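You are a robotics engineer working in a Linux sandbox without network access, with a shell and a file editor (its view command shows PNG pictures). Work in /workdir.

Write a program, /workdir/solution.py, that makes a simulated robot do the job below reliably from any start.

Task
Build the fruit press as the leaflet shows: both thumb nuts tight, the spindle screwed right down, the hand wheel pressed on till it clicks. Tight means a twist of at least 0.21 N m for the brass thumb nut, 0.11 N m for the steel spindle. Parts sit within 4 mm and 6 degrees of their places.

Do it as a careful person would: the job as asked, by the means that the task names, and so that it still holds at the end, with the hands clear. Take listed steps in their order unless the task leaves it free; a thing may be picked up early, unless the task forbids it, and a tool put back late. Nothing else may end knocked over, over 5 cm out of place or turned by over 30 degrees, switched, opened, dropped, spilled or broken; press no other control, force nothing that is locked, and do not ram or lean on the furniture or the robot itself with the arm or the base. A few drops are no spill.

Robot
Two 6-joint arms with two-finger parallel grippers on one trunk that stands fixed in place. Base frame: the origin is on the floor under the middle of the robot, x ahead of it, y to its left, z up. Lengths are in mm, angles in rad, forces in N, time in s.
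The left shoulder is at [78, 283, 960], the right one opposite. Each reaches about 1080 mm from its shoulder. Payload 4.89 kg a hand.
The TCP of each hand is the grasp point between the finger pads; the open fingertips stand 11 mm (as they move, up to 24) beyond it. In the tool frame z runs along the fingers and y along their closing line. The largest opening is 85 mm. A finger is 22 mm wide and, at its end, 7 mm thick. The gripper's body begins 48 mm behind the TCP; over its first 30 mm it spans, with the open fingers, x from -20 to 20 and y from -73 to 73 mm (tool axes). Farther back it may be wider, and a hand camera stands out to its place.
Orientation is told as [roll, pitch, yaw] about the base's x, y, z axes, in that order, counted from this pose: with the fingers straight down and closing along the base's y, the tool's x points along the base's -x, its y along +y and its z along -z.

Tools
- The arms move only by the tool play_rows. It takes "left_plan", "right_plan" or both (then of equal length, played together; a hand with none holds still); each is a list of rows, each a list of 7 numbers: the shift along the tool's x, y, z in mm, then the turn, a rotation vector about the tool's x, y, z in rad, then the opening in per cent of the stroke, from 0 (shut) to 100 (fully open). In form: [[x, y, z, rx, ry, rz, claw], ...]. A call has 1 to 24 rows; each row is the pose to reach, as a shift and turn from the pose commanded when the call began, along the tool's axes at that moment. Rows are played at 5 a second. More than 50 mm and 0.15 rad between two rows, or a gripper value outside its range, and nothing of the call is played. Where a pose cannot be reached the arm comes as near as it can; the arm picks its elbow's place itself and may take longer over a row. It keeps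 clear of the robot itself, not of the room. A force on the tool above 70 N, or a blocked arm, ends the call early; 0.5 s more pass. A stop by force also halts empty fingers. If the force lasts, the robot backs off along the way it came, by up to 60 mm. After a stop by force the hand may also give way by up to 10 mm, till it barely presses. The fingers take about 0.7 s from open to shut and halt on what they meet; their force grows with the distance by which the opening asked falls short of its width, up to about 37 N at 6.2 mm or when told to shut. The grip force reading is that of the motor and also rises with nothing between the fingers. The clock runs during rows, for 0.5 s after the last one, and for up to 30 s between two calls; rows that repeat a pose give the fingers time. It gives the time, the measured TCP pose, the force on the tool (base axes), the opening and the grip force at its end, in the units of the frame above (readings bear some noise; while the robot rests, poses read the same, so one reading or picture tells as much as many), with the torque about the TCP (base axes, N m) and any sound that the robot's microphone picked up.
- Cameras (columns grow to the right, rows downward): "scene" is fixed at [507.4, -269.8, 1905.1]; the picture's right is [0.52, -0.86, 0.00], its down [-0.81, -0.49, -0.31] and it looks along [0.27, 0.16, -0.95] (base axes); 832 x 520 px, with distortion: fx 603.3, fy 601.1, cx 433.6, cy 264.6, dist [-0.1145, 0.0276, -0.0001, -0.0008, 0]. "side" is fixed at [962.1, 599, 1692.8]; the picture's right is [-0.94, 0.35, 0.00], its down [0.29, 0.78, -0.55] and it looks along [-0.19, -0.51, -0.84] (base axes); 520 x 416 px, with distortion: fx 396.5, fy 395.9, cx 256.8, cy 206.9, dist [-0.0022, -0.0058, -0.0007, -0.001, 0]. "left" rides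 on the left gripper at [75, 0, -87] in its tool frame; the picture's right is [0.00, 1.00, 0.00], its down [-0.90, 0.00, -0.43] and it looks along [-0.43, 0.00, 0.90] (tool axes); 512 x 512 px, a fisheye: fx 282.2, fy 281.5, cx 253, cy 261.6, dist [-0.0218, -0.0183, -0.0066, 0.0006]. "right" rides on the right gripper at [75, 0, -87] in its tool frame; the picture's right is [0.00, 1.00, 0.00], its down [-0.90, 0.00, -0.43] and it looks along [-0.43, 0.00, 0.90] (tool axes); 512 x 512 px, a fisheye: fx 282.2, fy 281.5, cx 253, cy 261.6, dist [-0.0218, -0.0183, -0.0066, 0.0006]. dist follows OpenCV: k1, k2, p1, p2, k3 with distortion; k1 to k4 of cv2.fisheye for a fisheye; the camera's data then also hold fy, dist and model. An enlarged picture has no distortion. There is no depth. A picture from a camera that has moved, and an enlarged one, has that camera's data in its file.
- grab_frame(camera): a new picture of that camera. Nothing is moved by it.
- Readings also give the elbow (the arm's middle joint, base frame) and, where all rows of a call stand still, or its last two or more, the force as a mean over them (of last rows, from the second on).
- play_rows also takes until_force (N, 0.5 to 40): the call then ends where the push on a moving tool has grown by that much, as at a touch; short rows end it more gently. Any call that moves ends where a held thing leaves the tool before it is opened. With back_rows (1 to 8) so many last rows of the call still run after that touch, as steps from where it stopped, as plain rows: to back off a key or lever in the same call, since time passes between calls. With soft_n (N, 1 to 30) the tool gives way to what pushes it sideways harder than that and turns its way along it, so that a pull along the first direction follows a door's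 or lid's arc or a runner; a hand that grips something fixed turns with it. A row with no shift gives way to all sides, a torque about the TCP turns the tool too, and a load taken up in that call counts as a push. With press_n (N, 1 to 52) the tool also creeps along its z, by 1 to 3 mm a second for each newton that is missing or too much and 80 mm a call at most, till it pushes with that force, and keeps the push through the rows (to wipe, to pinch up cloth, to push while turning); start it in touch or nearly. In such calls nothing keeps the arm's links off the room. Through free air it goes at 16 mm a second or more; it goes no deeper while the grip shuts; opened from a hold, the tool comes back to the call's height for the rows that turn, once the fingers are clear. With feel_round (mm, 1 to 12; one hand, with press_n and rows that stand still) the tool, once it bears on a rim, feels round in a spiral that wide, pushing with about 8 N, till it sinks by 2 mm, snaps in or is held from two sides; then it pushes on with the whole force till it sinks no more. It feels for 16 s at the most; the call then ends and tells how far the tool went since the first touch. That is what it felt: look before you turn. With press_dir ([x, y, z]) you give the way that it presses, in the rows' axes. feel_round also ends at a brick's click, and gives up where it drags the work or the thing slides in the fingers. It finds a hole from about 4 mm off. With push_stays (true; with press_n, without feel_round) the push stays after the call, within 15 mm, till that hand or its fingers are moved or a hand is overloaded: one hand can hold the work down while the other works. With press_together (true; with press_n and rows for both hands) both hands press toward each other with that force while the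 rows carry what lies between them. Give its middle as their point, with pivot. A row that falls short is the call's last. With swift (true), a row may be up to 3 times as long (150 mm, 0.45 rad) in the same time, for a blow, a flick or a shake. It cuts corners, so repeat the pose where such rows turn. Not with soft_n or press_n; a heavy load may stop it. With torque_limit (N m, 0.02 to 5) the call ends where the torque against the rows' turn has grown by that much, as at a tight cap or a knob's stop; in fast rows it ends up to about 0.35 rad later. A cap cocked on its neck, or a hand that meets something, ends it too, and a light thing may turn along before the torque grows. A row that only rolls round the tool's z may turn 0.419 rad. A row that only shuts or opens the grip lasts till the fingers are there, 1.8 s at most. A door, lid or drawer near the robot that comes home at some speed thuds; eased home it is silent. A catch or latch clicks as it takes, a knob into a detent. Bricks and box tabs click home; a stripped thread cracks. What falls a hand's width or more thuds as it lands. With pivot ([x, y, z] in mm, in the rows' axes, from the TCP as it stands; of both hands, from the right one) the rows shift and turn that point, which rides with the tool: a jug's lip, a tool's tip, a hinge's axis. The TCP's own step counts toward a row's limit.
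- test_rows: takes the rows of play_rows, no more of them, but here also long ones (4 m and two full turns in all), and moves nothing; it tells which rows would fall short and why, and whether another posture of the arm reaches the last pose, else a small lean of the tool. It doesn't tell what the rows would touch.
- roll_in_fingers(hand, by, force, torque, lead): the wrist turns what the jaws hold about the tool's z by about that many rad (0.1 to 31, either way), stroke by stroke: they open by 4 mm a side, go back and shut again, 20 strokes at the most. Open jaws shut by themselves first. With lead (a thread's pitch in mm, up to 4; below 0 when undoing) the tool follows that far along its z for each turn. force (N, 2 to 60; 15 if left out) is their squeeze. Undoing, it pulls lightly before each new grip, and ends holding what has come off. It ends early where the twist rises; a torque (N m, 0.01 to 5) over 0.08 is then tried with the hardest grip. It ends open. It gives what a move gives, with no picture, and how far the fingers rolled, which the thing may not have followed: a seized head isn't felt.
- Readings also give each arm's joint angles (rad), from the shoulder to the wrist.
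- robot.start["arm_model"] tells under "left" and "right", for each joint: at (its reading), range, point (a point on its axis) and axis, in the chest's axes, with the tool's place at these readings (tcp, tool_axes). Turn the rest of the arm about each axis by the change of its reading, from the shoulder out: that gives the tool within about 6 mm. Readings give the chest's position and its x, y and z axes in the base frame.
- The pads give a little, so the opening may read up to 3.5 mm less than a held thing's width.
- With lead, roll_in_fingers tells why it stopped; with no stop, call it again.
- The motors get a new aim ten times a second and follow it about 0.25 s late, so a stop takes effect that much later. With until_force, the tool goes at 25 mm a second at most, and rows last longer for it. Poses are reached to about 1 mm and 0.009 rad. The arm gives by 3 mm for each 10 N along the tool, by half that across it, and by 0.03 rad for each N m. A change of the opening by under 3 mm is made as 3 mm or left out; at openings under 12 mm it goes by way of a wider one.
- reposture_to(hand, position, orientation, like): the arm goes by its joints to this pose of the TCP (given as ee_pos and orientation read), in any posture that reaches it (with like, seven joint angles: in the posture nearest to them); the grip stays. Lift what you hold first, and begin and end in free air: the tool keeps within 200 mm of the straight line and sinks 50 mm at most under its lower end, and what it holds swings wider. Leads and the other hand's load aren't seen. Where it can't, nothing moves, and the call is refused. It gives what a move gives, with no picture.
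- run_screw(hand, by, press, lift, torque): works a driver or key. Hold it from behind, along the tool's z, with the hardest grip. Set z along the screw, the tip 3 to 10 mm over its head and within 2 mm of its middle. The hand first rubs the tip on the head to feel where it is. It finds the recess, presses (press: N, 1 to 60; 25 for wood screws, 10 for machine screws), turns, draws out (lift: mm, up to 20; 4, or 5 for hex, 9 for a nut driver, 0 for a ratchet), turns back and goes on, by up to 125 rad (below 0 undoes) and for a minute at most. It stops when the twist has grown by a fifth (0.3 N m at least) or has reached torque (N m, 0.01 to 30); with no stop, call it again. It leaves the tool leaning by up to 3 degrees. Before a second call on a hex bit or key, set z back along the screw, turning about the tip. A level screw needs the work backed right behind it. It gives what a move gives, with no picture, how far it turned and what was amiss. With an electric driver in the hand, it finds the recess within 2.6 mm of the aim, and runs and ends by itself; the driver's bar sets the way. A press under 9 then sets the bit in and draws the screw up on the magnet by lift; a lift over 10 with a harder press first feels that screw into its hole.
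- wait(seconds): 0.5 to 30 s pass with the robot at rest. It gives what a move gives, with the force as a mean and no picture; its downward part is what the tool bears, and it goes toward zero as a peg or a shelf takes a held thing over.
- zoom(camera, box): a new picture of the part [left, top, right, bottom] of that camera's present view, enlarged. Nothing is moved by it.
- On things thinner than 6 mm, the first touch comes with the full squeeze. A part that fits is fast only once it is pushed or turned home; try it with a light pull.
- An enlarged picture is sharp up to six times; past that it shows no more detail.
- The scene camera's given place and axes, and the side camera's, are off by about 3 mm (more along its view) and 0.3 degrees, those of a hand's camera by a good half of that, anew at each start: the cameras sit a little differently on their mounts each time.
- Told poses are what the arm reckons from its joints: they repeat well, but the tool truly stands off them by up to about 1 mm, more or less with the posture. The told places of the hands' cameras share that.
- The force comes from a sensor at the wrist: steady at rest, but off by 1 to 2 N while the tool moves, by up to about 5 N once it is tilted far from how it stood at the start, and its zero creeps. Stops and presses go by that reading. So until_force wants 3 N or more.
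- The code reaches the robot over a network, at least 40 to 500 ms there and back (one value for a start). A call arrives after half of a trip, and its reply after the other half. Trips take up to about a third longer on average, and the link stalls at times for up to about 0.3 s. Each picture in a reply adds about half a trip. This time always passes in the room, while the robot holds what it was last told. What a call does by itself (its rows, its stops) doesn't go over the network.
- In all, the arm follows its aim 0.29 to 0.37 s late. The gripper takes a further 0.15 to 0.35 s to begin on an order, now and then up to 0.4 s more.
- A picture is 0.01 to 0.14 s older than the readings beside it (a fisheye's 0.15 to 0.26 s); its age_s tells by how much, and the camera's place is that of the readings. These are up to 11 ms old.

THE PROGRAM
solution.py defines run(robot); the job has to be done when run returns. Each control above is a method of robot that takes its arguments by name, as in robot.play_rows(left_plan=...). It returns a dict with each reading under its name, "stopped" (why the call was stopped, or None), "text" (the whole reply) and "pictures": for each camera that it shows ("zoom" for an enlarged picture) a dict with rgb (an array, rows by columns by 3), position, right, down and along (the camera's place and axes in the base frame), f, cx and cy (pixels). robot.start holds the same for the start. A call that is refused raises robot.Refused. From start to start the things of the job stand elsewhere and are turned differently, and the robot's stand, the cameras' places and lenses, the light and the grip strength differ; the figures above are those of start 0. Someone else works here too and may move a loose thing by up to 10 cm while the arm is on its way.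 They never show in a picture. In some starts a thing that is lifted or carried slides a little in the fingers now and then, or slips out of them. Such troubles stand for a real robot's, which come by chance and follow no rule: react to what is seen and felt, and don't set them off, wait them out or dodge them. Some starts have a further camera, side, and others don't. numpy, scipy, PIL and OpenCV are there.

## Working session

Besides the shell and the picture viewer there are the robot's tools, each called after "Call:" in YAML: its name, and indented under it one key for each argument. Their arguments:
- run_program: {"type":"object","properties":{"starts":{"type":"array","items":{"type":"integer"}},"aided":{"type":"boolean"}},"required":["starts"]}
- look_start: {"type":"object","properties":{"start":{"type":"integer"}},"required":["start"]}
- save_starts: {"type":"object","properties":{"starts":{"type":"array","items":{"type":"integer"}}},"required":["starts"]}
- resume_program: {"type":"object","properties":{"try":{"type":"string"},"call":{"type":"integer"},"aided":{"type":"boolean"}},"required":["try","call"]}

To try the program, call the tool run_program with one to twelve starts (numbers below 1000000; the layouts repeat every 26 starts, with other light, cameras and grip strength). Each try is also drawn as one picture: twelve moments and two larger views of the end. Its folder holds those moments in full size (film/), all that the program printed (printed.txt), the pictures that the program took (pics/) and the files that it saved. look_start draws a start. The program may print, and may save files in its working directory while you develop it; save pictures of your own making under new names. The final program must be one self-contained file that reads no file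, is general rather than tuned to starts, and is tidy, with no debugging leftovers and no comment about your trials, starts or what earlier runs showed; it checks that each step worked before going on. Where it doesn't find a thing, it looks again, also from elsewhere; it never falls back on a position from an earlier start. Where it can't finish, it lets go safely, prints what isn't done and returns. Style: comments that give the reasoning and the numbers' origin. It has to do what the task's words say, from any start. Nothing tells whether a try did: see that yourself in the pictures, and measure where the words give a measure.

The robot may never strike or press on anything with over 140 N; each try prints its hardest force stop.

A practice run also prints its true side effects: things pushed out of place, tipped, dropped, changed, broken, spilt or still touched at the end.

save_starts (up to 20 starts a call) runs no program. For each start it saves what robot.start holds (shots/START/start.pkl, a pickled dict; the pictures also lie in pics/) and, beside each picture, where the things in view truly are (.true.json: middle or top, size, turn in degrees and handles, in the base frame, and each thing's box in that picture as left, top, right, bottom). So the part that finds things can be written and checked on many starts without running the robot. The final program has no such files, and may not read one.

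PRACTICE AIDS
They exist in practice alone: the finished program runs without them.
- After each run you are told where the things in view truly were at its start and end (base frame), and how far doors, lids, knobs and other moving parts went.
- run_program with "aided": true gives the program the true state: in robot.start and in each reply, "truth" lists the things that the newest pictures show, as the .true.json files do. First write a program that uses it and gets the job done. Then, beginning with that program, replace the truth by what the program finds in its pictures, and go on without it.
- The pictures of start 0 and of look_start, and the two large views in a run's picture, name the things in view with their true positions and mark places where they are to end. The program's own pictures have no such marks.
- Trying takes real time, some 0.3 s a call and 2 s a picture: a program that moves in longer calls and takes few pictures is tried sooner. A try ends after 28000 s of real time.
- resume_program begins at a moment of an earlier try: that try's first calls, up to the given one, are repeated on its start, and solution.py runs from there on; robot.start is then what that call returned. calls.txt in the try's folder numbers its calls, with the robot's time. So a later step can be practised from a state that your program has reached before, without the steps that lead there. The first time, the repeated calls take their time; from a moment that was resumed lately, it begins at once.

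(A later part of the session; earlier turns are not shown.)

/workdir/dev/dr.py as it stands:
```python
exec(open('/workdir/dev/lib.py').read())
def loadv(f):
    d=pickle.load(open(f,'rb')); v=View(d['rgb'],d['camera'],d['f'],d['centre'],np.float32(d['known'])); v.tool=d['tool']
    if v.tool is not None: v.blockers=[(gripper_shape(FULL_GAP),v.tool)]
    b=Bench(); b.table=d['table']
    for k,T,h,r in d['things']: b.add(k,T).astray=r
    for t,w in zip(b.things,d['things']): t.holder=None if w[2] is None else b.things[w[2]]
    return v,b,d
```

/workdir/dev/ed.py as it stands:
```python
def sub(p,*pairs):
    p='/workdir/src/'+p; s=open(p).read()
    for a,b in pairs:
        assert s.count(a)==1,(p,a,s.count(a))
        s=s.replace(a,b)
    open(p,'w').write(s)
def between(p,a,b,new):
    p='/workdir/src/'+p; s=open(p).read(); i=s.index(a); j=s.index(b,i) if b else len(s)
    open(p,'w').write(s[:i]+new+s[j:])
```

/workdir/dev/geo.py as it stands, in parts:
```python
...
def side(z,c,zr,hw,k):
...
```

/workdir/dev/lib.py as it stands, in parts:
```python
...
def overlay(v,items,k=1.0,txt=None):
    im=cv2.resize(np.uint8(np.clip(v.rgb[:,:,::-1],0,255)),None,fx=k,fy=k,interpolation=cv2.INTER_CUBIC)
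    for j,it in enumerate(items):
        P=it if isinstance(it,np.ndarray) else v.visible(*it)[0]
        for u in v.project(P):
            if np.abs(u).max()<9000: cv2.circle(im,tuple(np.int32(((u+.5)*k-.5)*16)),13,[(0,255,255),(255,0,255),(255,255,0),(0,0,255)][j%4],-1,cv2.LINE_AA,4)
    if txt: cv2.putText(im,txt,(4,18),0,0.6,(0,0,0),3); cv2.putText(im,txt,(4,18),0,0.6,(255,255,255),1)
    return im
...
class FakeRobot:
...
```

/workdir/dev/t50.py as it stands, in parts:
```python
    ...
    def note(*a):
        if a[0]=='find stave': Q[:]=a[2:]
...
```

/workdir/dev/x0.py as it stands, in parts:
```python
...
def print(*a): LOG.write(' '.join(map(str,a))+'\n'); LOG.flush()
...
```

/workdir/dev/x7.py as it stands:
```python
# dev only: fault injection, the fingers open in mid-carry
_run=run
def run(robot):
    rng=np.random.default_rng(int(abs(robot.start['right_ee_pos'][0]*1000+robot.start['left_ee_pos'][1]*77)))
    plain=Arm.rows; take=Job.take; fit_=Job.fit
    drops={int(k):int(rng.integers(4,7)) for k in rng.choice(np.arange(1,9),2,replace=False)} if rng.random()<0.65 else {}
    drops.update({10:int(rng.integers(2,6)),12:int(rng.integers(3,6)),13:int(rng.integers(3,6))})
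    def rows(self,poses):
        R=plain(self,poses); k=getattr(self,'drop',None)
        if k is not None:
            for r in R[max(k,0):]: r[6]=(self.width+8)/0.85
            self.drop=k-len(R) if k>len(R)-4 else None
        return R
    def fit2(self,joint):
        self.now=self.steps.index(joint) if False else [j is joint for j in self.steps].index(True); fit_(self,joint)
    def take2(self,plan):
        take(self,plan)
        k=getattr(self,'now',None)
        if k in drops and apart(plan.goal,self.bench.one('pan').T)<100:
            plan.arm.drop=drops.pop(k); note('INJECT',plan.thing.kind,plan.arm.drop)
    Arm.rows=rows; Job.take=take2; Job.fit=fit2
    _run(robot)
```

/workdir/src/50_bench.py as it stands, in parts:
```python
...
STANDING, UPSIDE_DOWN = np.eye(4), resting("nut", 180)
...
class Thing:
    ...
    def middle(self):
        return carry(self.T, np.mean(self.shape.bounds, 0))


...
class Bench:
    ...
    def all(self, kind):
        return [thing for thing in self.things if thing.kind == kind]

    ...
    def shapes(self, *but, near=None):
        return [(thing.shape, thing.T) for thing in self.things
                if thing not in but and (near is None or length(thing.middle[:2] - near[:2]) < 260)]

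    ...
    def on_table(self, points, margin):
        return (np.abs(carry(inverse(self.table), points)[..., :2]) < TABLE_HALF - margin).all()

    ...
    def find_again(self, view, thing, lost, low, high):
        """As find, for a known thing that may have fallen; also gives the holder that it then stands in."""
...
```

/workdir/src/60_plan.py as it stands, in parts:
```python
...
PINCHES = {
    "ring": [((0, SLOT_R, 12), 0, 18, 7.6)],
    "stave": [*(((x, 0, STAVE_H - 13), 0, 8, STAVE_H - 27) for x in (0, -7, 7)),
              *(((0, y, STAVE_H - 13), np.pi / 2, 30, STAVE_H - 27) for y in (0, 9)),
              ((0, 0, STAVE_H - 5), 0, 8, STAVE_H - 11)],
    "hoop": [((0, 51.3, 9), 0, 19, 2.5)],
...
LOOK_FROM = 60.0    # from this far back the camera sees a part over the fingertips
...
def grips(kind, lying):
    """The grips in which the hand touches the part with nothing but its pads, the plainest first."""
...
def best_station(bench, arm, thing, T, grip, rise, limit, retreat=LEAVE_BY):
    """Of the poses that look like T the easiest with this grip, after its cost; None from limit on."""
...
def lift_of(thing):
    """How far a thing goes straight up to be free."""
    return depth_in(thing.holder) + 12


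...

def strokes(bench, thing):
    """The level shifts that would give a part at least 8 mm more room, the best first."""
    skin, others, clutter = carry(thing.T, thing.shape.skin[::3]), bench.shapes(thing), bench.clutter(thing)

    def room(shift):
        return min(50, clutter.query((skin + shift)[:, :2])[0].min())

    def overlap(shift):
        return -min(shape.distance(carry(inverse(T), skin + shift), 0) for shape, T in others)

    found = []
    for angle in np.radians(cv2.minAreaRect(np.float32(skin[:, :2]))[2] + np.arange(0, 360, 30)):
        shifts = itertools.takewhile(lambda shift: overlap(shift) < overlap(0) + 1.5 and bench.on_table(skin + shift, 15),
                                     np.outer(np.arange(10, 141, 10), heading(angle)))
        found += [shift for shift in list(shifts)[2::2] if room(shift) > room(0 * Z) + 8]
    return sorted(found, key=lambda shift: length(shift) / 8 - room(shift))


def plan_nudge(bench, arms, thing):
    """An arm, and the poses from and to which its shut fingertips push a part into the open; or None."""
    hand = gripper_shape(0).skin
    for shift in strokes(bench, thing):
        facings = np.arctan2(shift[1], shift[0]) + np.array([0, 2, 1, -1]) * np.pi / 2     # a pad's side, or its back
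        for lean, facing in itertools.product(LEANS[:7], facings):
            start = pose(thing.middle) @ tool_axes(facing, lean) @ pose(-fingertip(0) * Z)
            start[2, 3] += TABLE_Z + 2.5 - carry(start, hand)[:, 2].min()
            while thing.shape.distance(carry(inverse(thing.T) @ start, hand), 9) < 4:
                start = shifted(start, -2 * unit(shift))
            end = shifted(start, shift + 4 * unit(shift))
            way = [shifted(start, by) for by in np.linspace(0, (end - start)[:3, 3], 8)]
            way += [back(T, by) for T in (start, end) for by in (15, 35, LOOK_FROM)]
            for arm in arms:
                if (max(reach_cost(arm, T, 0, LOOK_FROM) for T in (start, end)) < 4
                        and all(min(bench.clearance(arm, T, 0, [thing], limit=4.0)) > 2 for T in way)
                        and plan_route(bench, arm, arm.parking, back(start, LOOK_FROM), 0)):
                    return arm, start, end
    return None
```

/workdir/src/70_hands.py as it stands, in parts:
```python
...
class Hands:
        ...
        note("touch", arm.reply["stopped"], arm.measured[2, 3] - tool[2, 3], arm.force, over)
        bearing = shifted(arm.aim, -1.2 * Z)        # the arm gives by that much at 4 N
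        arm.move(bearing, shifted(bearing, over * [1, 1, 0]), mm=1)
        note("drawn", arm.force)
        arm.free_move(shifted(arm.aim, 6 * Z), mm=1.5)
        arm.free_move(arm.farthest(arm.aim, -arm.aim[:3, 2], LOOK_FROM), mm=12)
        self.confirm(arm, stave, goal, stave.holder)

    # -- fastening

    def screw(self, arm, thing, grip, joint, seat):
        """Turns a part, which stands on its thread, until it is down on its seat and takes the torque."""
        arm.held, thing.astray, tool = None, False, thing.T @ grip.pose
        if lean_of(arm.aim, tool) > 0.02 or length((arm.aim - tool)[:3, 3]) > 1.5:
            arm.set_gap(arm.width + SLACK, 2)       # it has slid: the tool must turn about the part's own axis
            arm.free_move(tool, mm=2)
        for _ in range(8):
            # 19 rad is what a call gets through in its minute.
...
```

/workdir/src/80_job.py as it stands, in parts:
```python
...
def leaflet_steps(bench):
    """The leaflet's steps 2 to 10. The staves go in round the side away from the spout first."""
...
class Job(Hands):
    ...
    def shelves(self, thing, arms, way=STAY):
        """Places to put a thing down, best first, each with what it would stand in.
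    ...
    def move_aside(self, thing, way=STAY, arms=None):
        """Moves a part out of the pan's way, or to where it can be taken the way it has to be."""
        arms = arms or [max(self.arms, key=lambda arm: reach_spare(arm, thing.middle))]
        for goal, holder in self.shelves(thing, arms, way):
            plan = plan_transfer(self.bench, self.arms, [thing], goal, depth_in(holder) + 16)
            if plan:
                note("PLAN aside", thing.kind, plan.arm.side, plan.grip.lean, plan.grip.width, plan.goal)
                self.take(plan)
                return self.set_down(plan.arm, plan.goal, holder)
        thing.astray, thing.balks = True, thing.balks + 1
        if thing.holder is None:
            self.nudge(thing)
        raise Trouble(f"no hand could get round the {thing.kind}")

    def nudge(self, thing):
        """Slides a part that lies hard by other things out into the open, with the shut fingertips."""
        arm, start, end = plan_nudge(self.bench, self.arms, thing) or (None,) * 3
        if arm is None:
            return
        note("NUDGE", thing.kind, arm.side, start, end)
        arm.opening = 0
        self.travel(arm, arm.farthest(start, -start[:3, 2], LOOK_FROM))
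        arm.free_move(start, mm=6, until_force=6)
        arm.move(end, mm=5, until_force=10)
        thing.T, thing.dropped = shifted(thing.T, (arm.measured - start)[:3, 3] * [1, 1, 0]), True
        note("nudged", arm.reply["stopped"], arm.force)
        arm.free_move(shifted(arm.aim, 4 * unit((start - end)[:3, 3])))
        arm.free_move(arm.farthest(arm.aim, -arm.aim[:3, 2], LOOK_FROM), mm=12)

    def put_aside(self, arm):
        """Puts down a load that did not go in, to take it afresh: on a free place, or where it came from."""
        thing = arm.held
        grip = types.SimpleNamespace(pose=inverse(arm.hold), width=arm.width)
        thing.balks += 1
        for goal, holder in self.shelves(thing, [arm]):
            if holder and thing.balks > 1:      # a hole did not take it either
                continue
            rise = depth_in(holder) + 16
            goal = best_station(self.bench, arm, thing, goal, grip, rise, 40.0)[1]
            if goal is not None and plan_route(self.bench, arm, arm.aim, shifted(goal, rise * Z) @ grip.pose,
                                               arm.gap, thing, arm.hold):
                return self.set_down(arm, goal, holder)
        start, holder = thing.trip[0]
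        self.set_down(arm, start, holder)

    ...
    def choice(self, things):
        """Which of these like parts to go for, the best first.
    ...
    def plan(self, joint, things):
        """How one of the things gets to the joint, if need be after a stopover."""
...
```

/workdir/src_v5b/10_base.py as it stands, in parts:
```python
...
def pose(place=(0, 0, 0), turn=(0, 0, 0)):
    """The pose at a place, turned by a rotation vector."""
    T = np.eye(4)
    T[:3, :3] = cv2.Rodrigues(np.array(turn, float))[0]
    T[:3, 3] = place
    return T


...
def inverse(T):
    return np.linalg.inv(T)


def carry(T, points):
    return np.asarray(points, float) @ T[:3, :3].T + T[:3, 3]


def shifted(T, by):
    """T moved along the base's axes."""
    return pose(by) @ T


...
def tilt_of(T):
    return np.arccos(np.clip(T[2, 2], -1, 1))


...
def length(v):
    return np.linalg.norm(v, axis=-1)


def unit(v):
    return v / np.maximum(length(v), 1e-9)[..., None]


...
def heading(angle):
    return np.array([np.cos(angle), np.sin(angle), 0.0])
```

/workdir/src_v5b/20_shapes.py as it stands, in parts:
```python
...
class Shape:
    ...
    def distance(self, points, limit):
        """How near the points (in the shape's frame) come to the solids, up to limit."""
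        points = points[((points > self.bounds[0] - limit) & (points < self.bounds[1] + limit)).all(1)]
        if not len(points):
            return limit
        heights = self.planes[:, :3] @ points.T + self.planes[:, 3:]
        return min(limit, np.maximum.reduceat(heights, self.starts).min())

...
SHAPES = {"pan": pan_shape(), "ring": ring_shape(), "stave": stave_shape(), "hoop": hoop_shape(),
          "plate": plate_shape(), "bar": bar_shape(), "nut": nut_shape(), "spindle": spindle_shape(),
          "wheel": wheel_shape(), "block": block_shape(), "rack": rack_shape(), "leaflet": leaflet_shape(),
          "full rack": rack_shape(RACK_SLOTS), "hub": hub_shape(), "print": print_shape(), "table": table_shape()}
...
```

```bash
cd /workdir && cat > dev/t52.py <<'EOF'
exec(open('/workdir/dev/dr.py').read())
# offline: what would be done with the part of an inspect view.  t52.py run start:closeN..
ims=[]
for a in sys.argv[2:]:
    s,n=a.split(':'); s=int(s)
    v,b,d=loadv(f'/workdir/runs/{int(sys.argv[1]):03d}_start{s}/close{n}.pkl'); th=b.things[d['index']]
    m=th.middle[:2]; T,q,h=b.find_again(v,th,[th],m-40,m+40)
    if th.kind=='nut' and tilt_of(T)<1 and tilt_of(th.T)>2: T=T@UPSIDE_DOWN
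    th.T,th.holder=T,h
    job=Job(FakeRobot(s%26)); job.bench=b; job.steps=leaflet_steps(b)
    k=[j for j in job.steps if j.kind==th.kind][sum(t.fitted for t in b.all(th.kind))]
    out=[]; t0=time.time()
    def tag(p): return f'{p.arm.side[0]}{int(round(np.degrees(p.grip.lean)))}w{p.grip.width}z{p.grip.pose[2,3]:.0f}'
    def take(p): job.last=p
    def set_down(arm,goal,holder): job.last.thing.T=goal; job.last.thing.holder=holder; out.append(('HOLE-' if holder else 'PUT%s t%.0f-'%(job.last.thing.middle[:2].round(),np.degrees(tilt_of(goal))))+tag(job.last))
    def nudge(thing):
        t1=time.time(); r=plan_nudge(b,job.arms,thing)
        if r is None: out.append('NO NUDGE %.0fs'%(time.time()-t1)); return
        arm,A,B=r; sh=(B-A)[:3,3]; out.append('NUDGE %s %s lean %.0f %.0fs'%(arm.side,sh.round(),np.degrees(np.pi-tilt_of(A)),time.time()-t1))
        thing.T=shifted(thing.T,sh-4*unit(sh)); job.again=True
    job.take=take; job.set_down=set_down; job.nudge=nudge
    T0=T
    for _ in range(3):
        job.again=False
        try: out.append(tag(job.plan(k,[th]))); break
        except Trouble as e: out.append('FAIL')
        if not job.again: break
    print(s,th.kind,'q%.2f'%q,carry(T0,np.mean(th.shape.bounds,0)).round(),'tilt %.0f'%np.degrees(tilt_of(T0)),' '.join(out),'%.0fs'%(time.time()-t0),flush=True)
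    ims.append(cv2.resize(overlay(v,[(th.shape,T0)],txt=a),(330,330),interpolation=cv2.INTER_AREA))
while len(ims)%4: ims.append(ims[0]*0)
cv2.imwrite('/workdir/dbg/m.png',np.vstack([np.hstack(ims[i:i+4]) for i in range(0,len(ims),4)]))
EOF
timeout 560 python3 dev/t52.py 28 144:120 147:338 148:141 148:171 149:465 162:130 162:328 164:139
```

```text
144 nut q0.45 [766.  64. 747.] tilt 0 PUT[730.  73.] t0-l30w29z29 r0w29z27 139s
147 stave q0.58 [744. 162. 744.] tilt 90 NO NUDGE 0s FAIL 40s
148 stave q0.56 [824. 244. 756.] tilt 78 HOLE-l-60w30z84 l0w8z93 3s
148 stave q0.63 [802.  64. 744.] tilt 90 NUDGE left [-31.  13.   0.] lean 30 1s FAIL NO NUDGE 0s FAIL 69s
149 stave q0.39 [806.  83. 758.] tilt 85 HOLE-l-60w8z104 l15w8z111 7s
162 stave q0.71 [896. -19. 757.] tilt 75 NUDGE left [88. 33.  0.] lean 30 1s FAIL NO NUDGE 0s FAIL 164s
```

```bash
cd /workdir && cat > dev/t53.py <<'EOF'
exec(open('/workdir/dev/dr.py').read())
ims=[]
for a in sys.argv[2:]:
    s,n=a.split(':'); s=int(s)
    v,b,d=loadv(f'/workdir/runs/{int(sys.argv[1]):03d}_start{s}/close{n}.pkl'); th=b.things[d['index']]
    im=np.full((400,400,3),255,np.uint8); c=th.middle
    for t in b.things:
        P=carry(t.T,t.shape.skin)
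        for p in P[np.argsort(P[:,2])]:
            u=np.int32([200-(p[1]-c[1])*0.8,200-(p[0]-c[0])*0.8]); g=int(np.clip(200-(p[2]-740)*1.5,0,200))
            cv2.circle(im,tuple(u),1,(0,0,255) if t is th else (g,g,g),-1)
    for p in carry(b.table,SHAPES['table'].edges[:,:3]): cv2.circle(im,tuple(np.int32([200-(p[1]-c[1])*0.8,200-(p[0]-c[0])*0.8])),1,(255,0,0),-1)
    cv2.putText(im,a,(4,18),0,0.6,(0,0,0),1); ims.append(im)
while len(ims)%3: ims.append(ims[0]*0)
cv2.imwrite('/workdir/dbg/m.png',np.vstack([np.hstack(ims[i:i+3]) for i in range(0,len(ims),3)]))
EOF
python3 dev/t53.py 28 144:120 147:338 148:171 162:130 162:328 164:139
```

```text
(no output)
```

View /workdir/dbg/m.png

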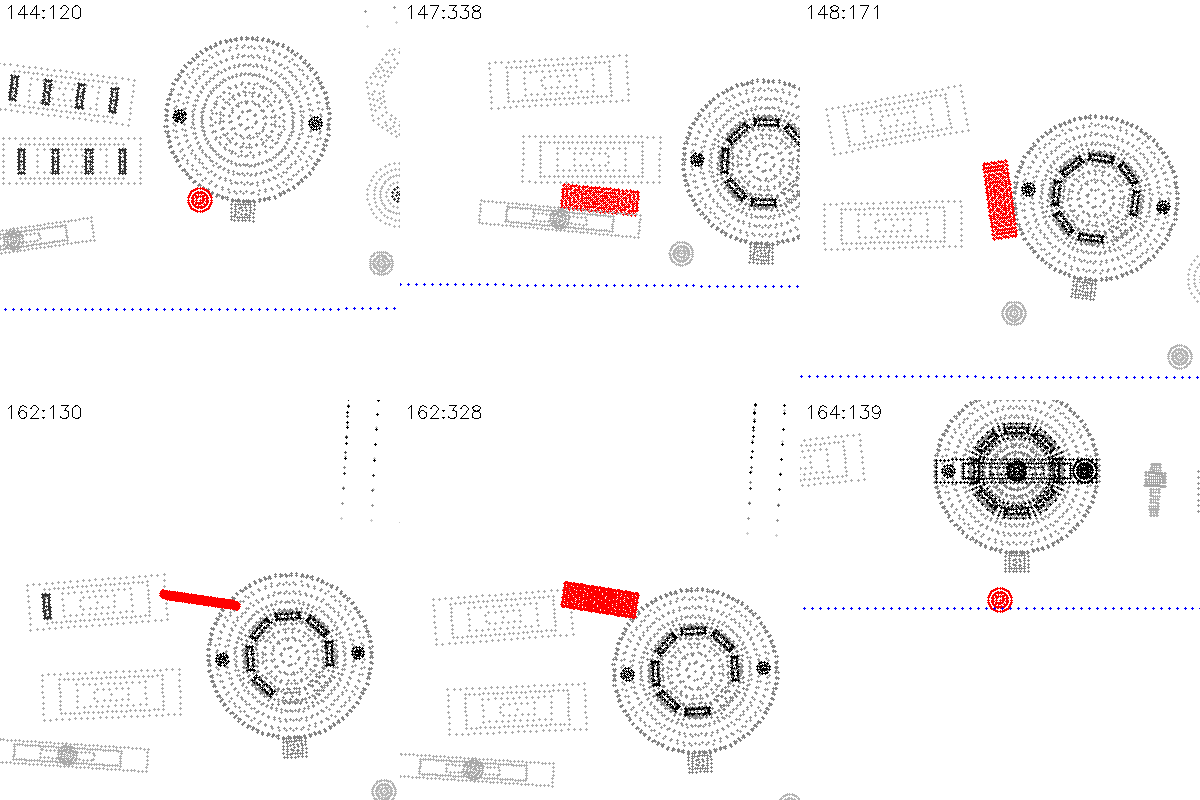

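```bash
cd /workdir && python3 - <<'EOF'
exec(open('dev/ed.py').read())
between('60_plan.py','def strokes(bench, thing):','def plan_nudge','''def takeable(bench, arms, thing, T, limit):
    """Whether a hand would get round a thing at T for less than this cost."""
    return any(best_station(bench, arm, thing, T, grip, lift_of(thing), limit, LOOK_FROM)[1] is not None
               for grip in grips(thing.kind, bool(tilt_of(T) > 1)) for arm in arms)


def strokes(bench, thing):
    """The level shifts, along and round a part's length, by which it could slide; the roomiest ends first."""
    skin, others, clutter = carry(thing.T, thing.shape.skin[::3]), bench.shapes(thing), bench.clutter(thing)

    def overlap(shift):
        return -min(shape.distance(carry(inverse(T), skin + shift), 0) for shape, T in others)

    def free(shift):
        return overlap(shift) < overlap(0 * Z) + 1.5 and bench.on_table(skin + shift, 15)

    found = []
    for angle in np.radians(cv2.minAreaRect(np.float32(skin[:, :2]))[2] + np.arange(0, 360, 15)):
        found += list(itertools.takewhile(free, np.outer(np.arange(10, 151, 10), heading(angle))))[2::3]
    return sorted(found, key=lambda shift: length(shift) / 8 - min(50, clutter.query((skin + shift)[:, :2])[0].min()))


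''')
sub('60_plan.py',('''    for shift in strokes(bench, thing):
''','''    for shift in strokes(bench, thing):
        if not takeable(bench, arms, thing, shifted(thing.T, shift), 4.0):
            continue
'''))
sub('80_job.py',
('''        for goal, holder in self.shelves(thing, arms, way):
            plan =''','''        for goal, holder in self.shelves(thing, arms, way) if takeable(self.bench, self.arms, thing, thing.T, 40.0) else ():
            plan ='''),
('''            self.nudge(thing)
''','''            self.make_room(thing)
'''),
('''    def nudge(self, thing):
        """Slides a part that lies hard by other things out into the open, with the shut fingertips."""
        arm, start, end = plan_nudge(self.bench, self.arms, thing) or (None,) * 3
        if arm is None:
            return
        note("NUDGE", thing.kind, arm.side, start, end)
''','''    def make_room(self, thing):
        """Frees a part that lies hard by other things: slides it into the open, or moves a loose neighbour away."""
        stroke = plan_nudge(self.bench, self.arms, thing)
        if stroke:
            return self.nudge(thing, *stroke)
        skin = carry(thing.T, thing.shape.skin)
        for other in self.bench.things:
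            movable = other.kind in PINCHES and not (other.holder or other.astray or other.fallen)
            if movable and other.shape.distance(carry(inverse(other.T), skin), 30) < 25:
                return self.move_aside(other)

'''+'@@'))
s=open('src/80_job.py').read()
i=s.index('@@'); j=s.index('    def put_aside')
body=s[i+2:j]; open('src/80_job.py','w').write(s[:i]+s[j:])
sub('70_hands.py',('''    # -- fastening
''','''    def nudge(self, thing, arm, start, end):
        """Slides a thing over the table with the shut fingertips; none takes 10 N unless it is stuck."""
        note("NUDGE", thing.kind, arm.side, start, end)
'''+body+'''    # -- fastening
'''))
s=open('dev/t52.py').read()
a=s.index('    def nudge(thing):'); b=s.index('        thing.T=shifted(thing.T,sh')
s=s[:a]+'''    def nudge(thing,arm,A,B):
        sh=(B-A)[:3,3]; out.append('NUDGE %s %s lean %.0f %.0fs'%(arm.side,sh.round(),np.degrees(np.pi-tilt_of(A)),time.time()-t0))
'''+s[b:]
s=s.replace("except Trouble as e: out.append('FAIL')","except Trouble as e: out.append('FAIL'); th.astray=False; job.again|=len(out)>1 and 'PUT' in out[-2]")
open('dev/t52.py','w').write(s)
EOF
(timeout 560 python3 dev/t52.py 28 147:338 148:171 164:139 > dbg/a.txt 2>&1 &) ; timeout 560 python3 dev/t52.py 28 162:130 162:328; cat dbg/a.txt
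```

```text
162 stave q0.71 [896. -19. 757.] tilt 75 FAIL 146s
162 stave q0.73 [896. -19. 756.] tilt 75 FAIL 104s
147 stave q0.58 [744. 162. 744.] tilt 90 PUT[673. 220.] t0-l0w28z34 FAIL NUDGE left [ 1. 94.  0.] lean 0 40s FAIL HOLE-l-60w30z84 l0w8z93 48s
148 stave q0.63 [802.  64. 744.] tilt 90 NUDGE left [-63.   8.   0.] lean 30 12s FAIL HOLE-l-60w30z84 l0w8z93 21s
164 nut q0.45 [ 638. -114.  747.] tilt 0 r0w29z27 0s
```

```bash
cd /workdir && python3 - <<'EOF'
s=open('dev/x7.py').read()
s=s.replace("""    drops.update({10:int(rng.integers(2,6)),12:int(rng.integers(3,6)),13:int(rng.integers(3,6))})
""","""    if not drops: drops={int(k):int(rng.integers(3,7)) for k in rng.choice(np.arange(1,9),1)}
    drops.update({int(k):int(rng.integers(3,7)) for k in rng.choice([0,9,11,14,15],2,replace=False)})
""")
open('dev/x8.py','w').write(s)
EOF
python3 dev/build.py dbg.py x8.py && python3 -c "import solution" && sed -n '/def nudge/,/# -- fastening/p' src/70_hands.py
```

```text
    def nudge(self, thing, arm, start, end):
        """Slides a thing over the table with the shut fingertips; none takes 10 N unless it is stuck."""
        note("NUDGE", thing.kind, arm.side, start, end)
        arm.opening = 0
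        self.travel(arm, arm.farthest(start, -start[:3, 2], LOOK_FROM))
        arm.free_move(start, mm=6, until_force=6)
        arm.move(end, mm=5, until_force=10)
        thing.T, thing.dropped = shifted(thing.T, (arm.measured - start)[:3, 3] * [1, 1, 0]), True
        note("nudged", arm.reply["stopped"], arm.force)
        arm.free_move(shifted(arm.aim, 4 * unit((start - end)[:3, 3])))
        arm.free_move(arm.farthest(arm.aim, -arm.aim[:3, 2], LOOK_FROM), mm=12)

    # -- fastening
```

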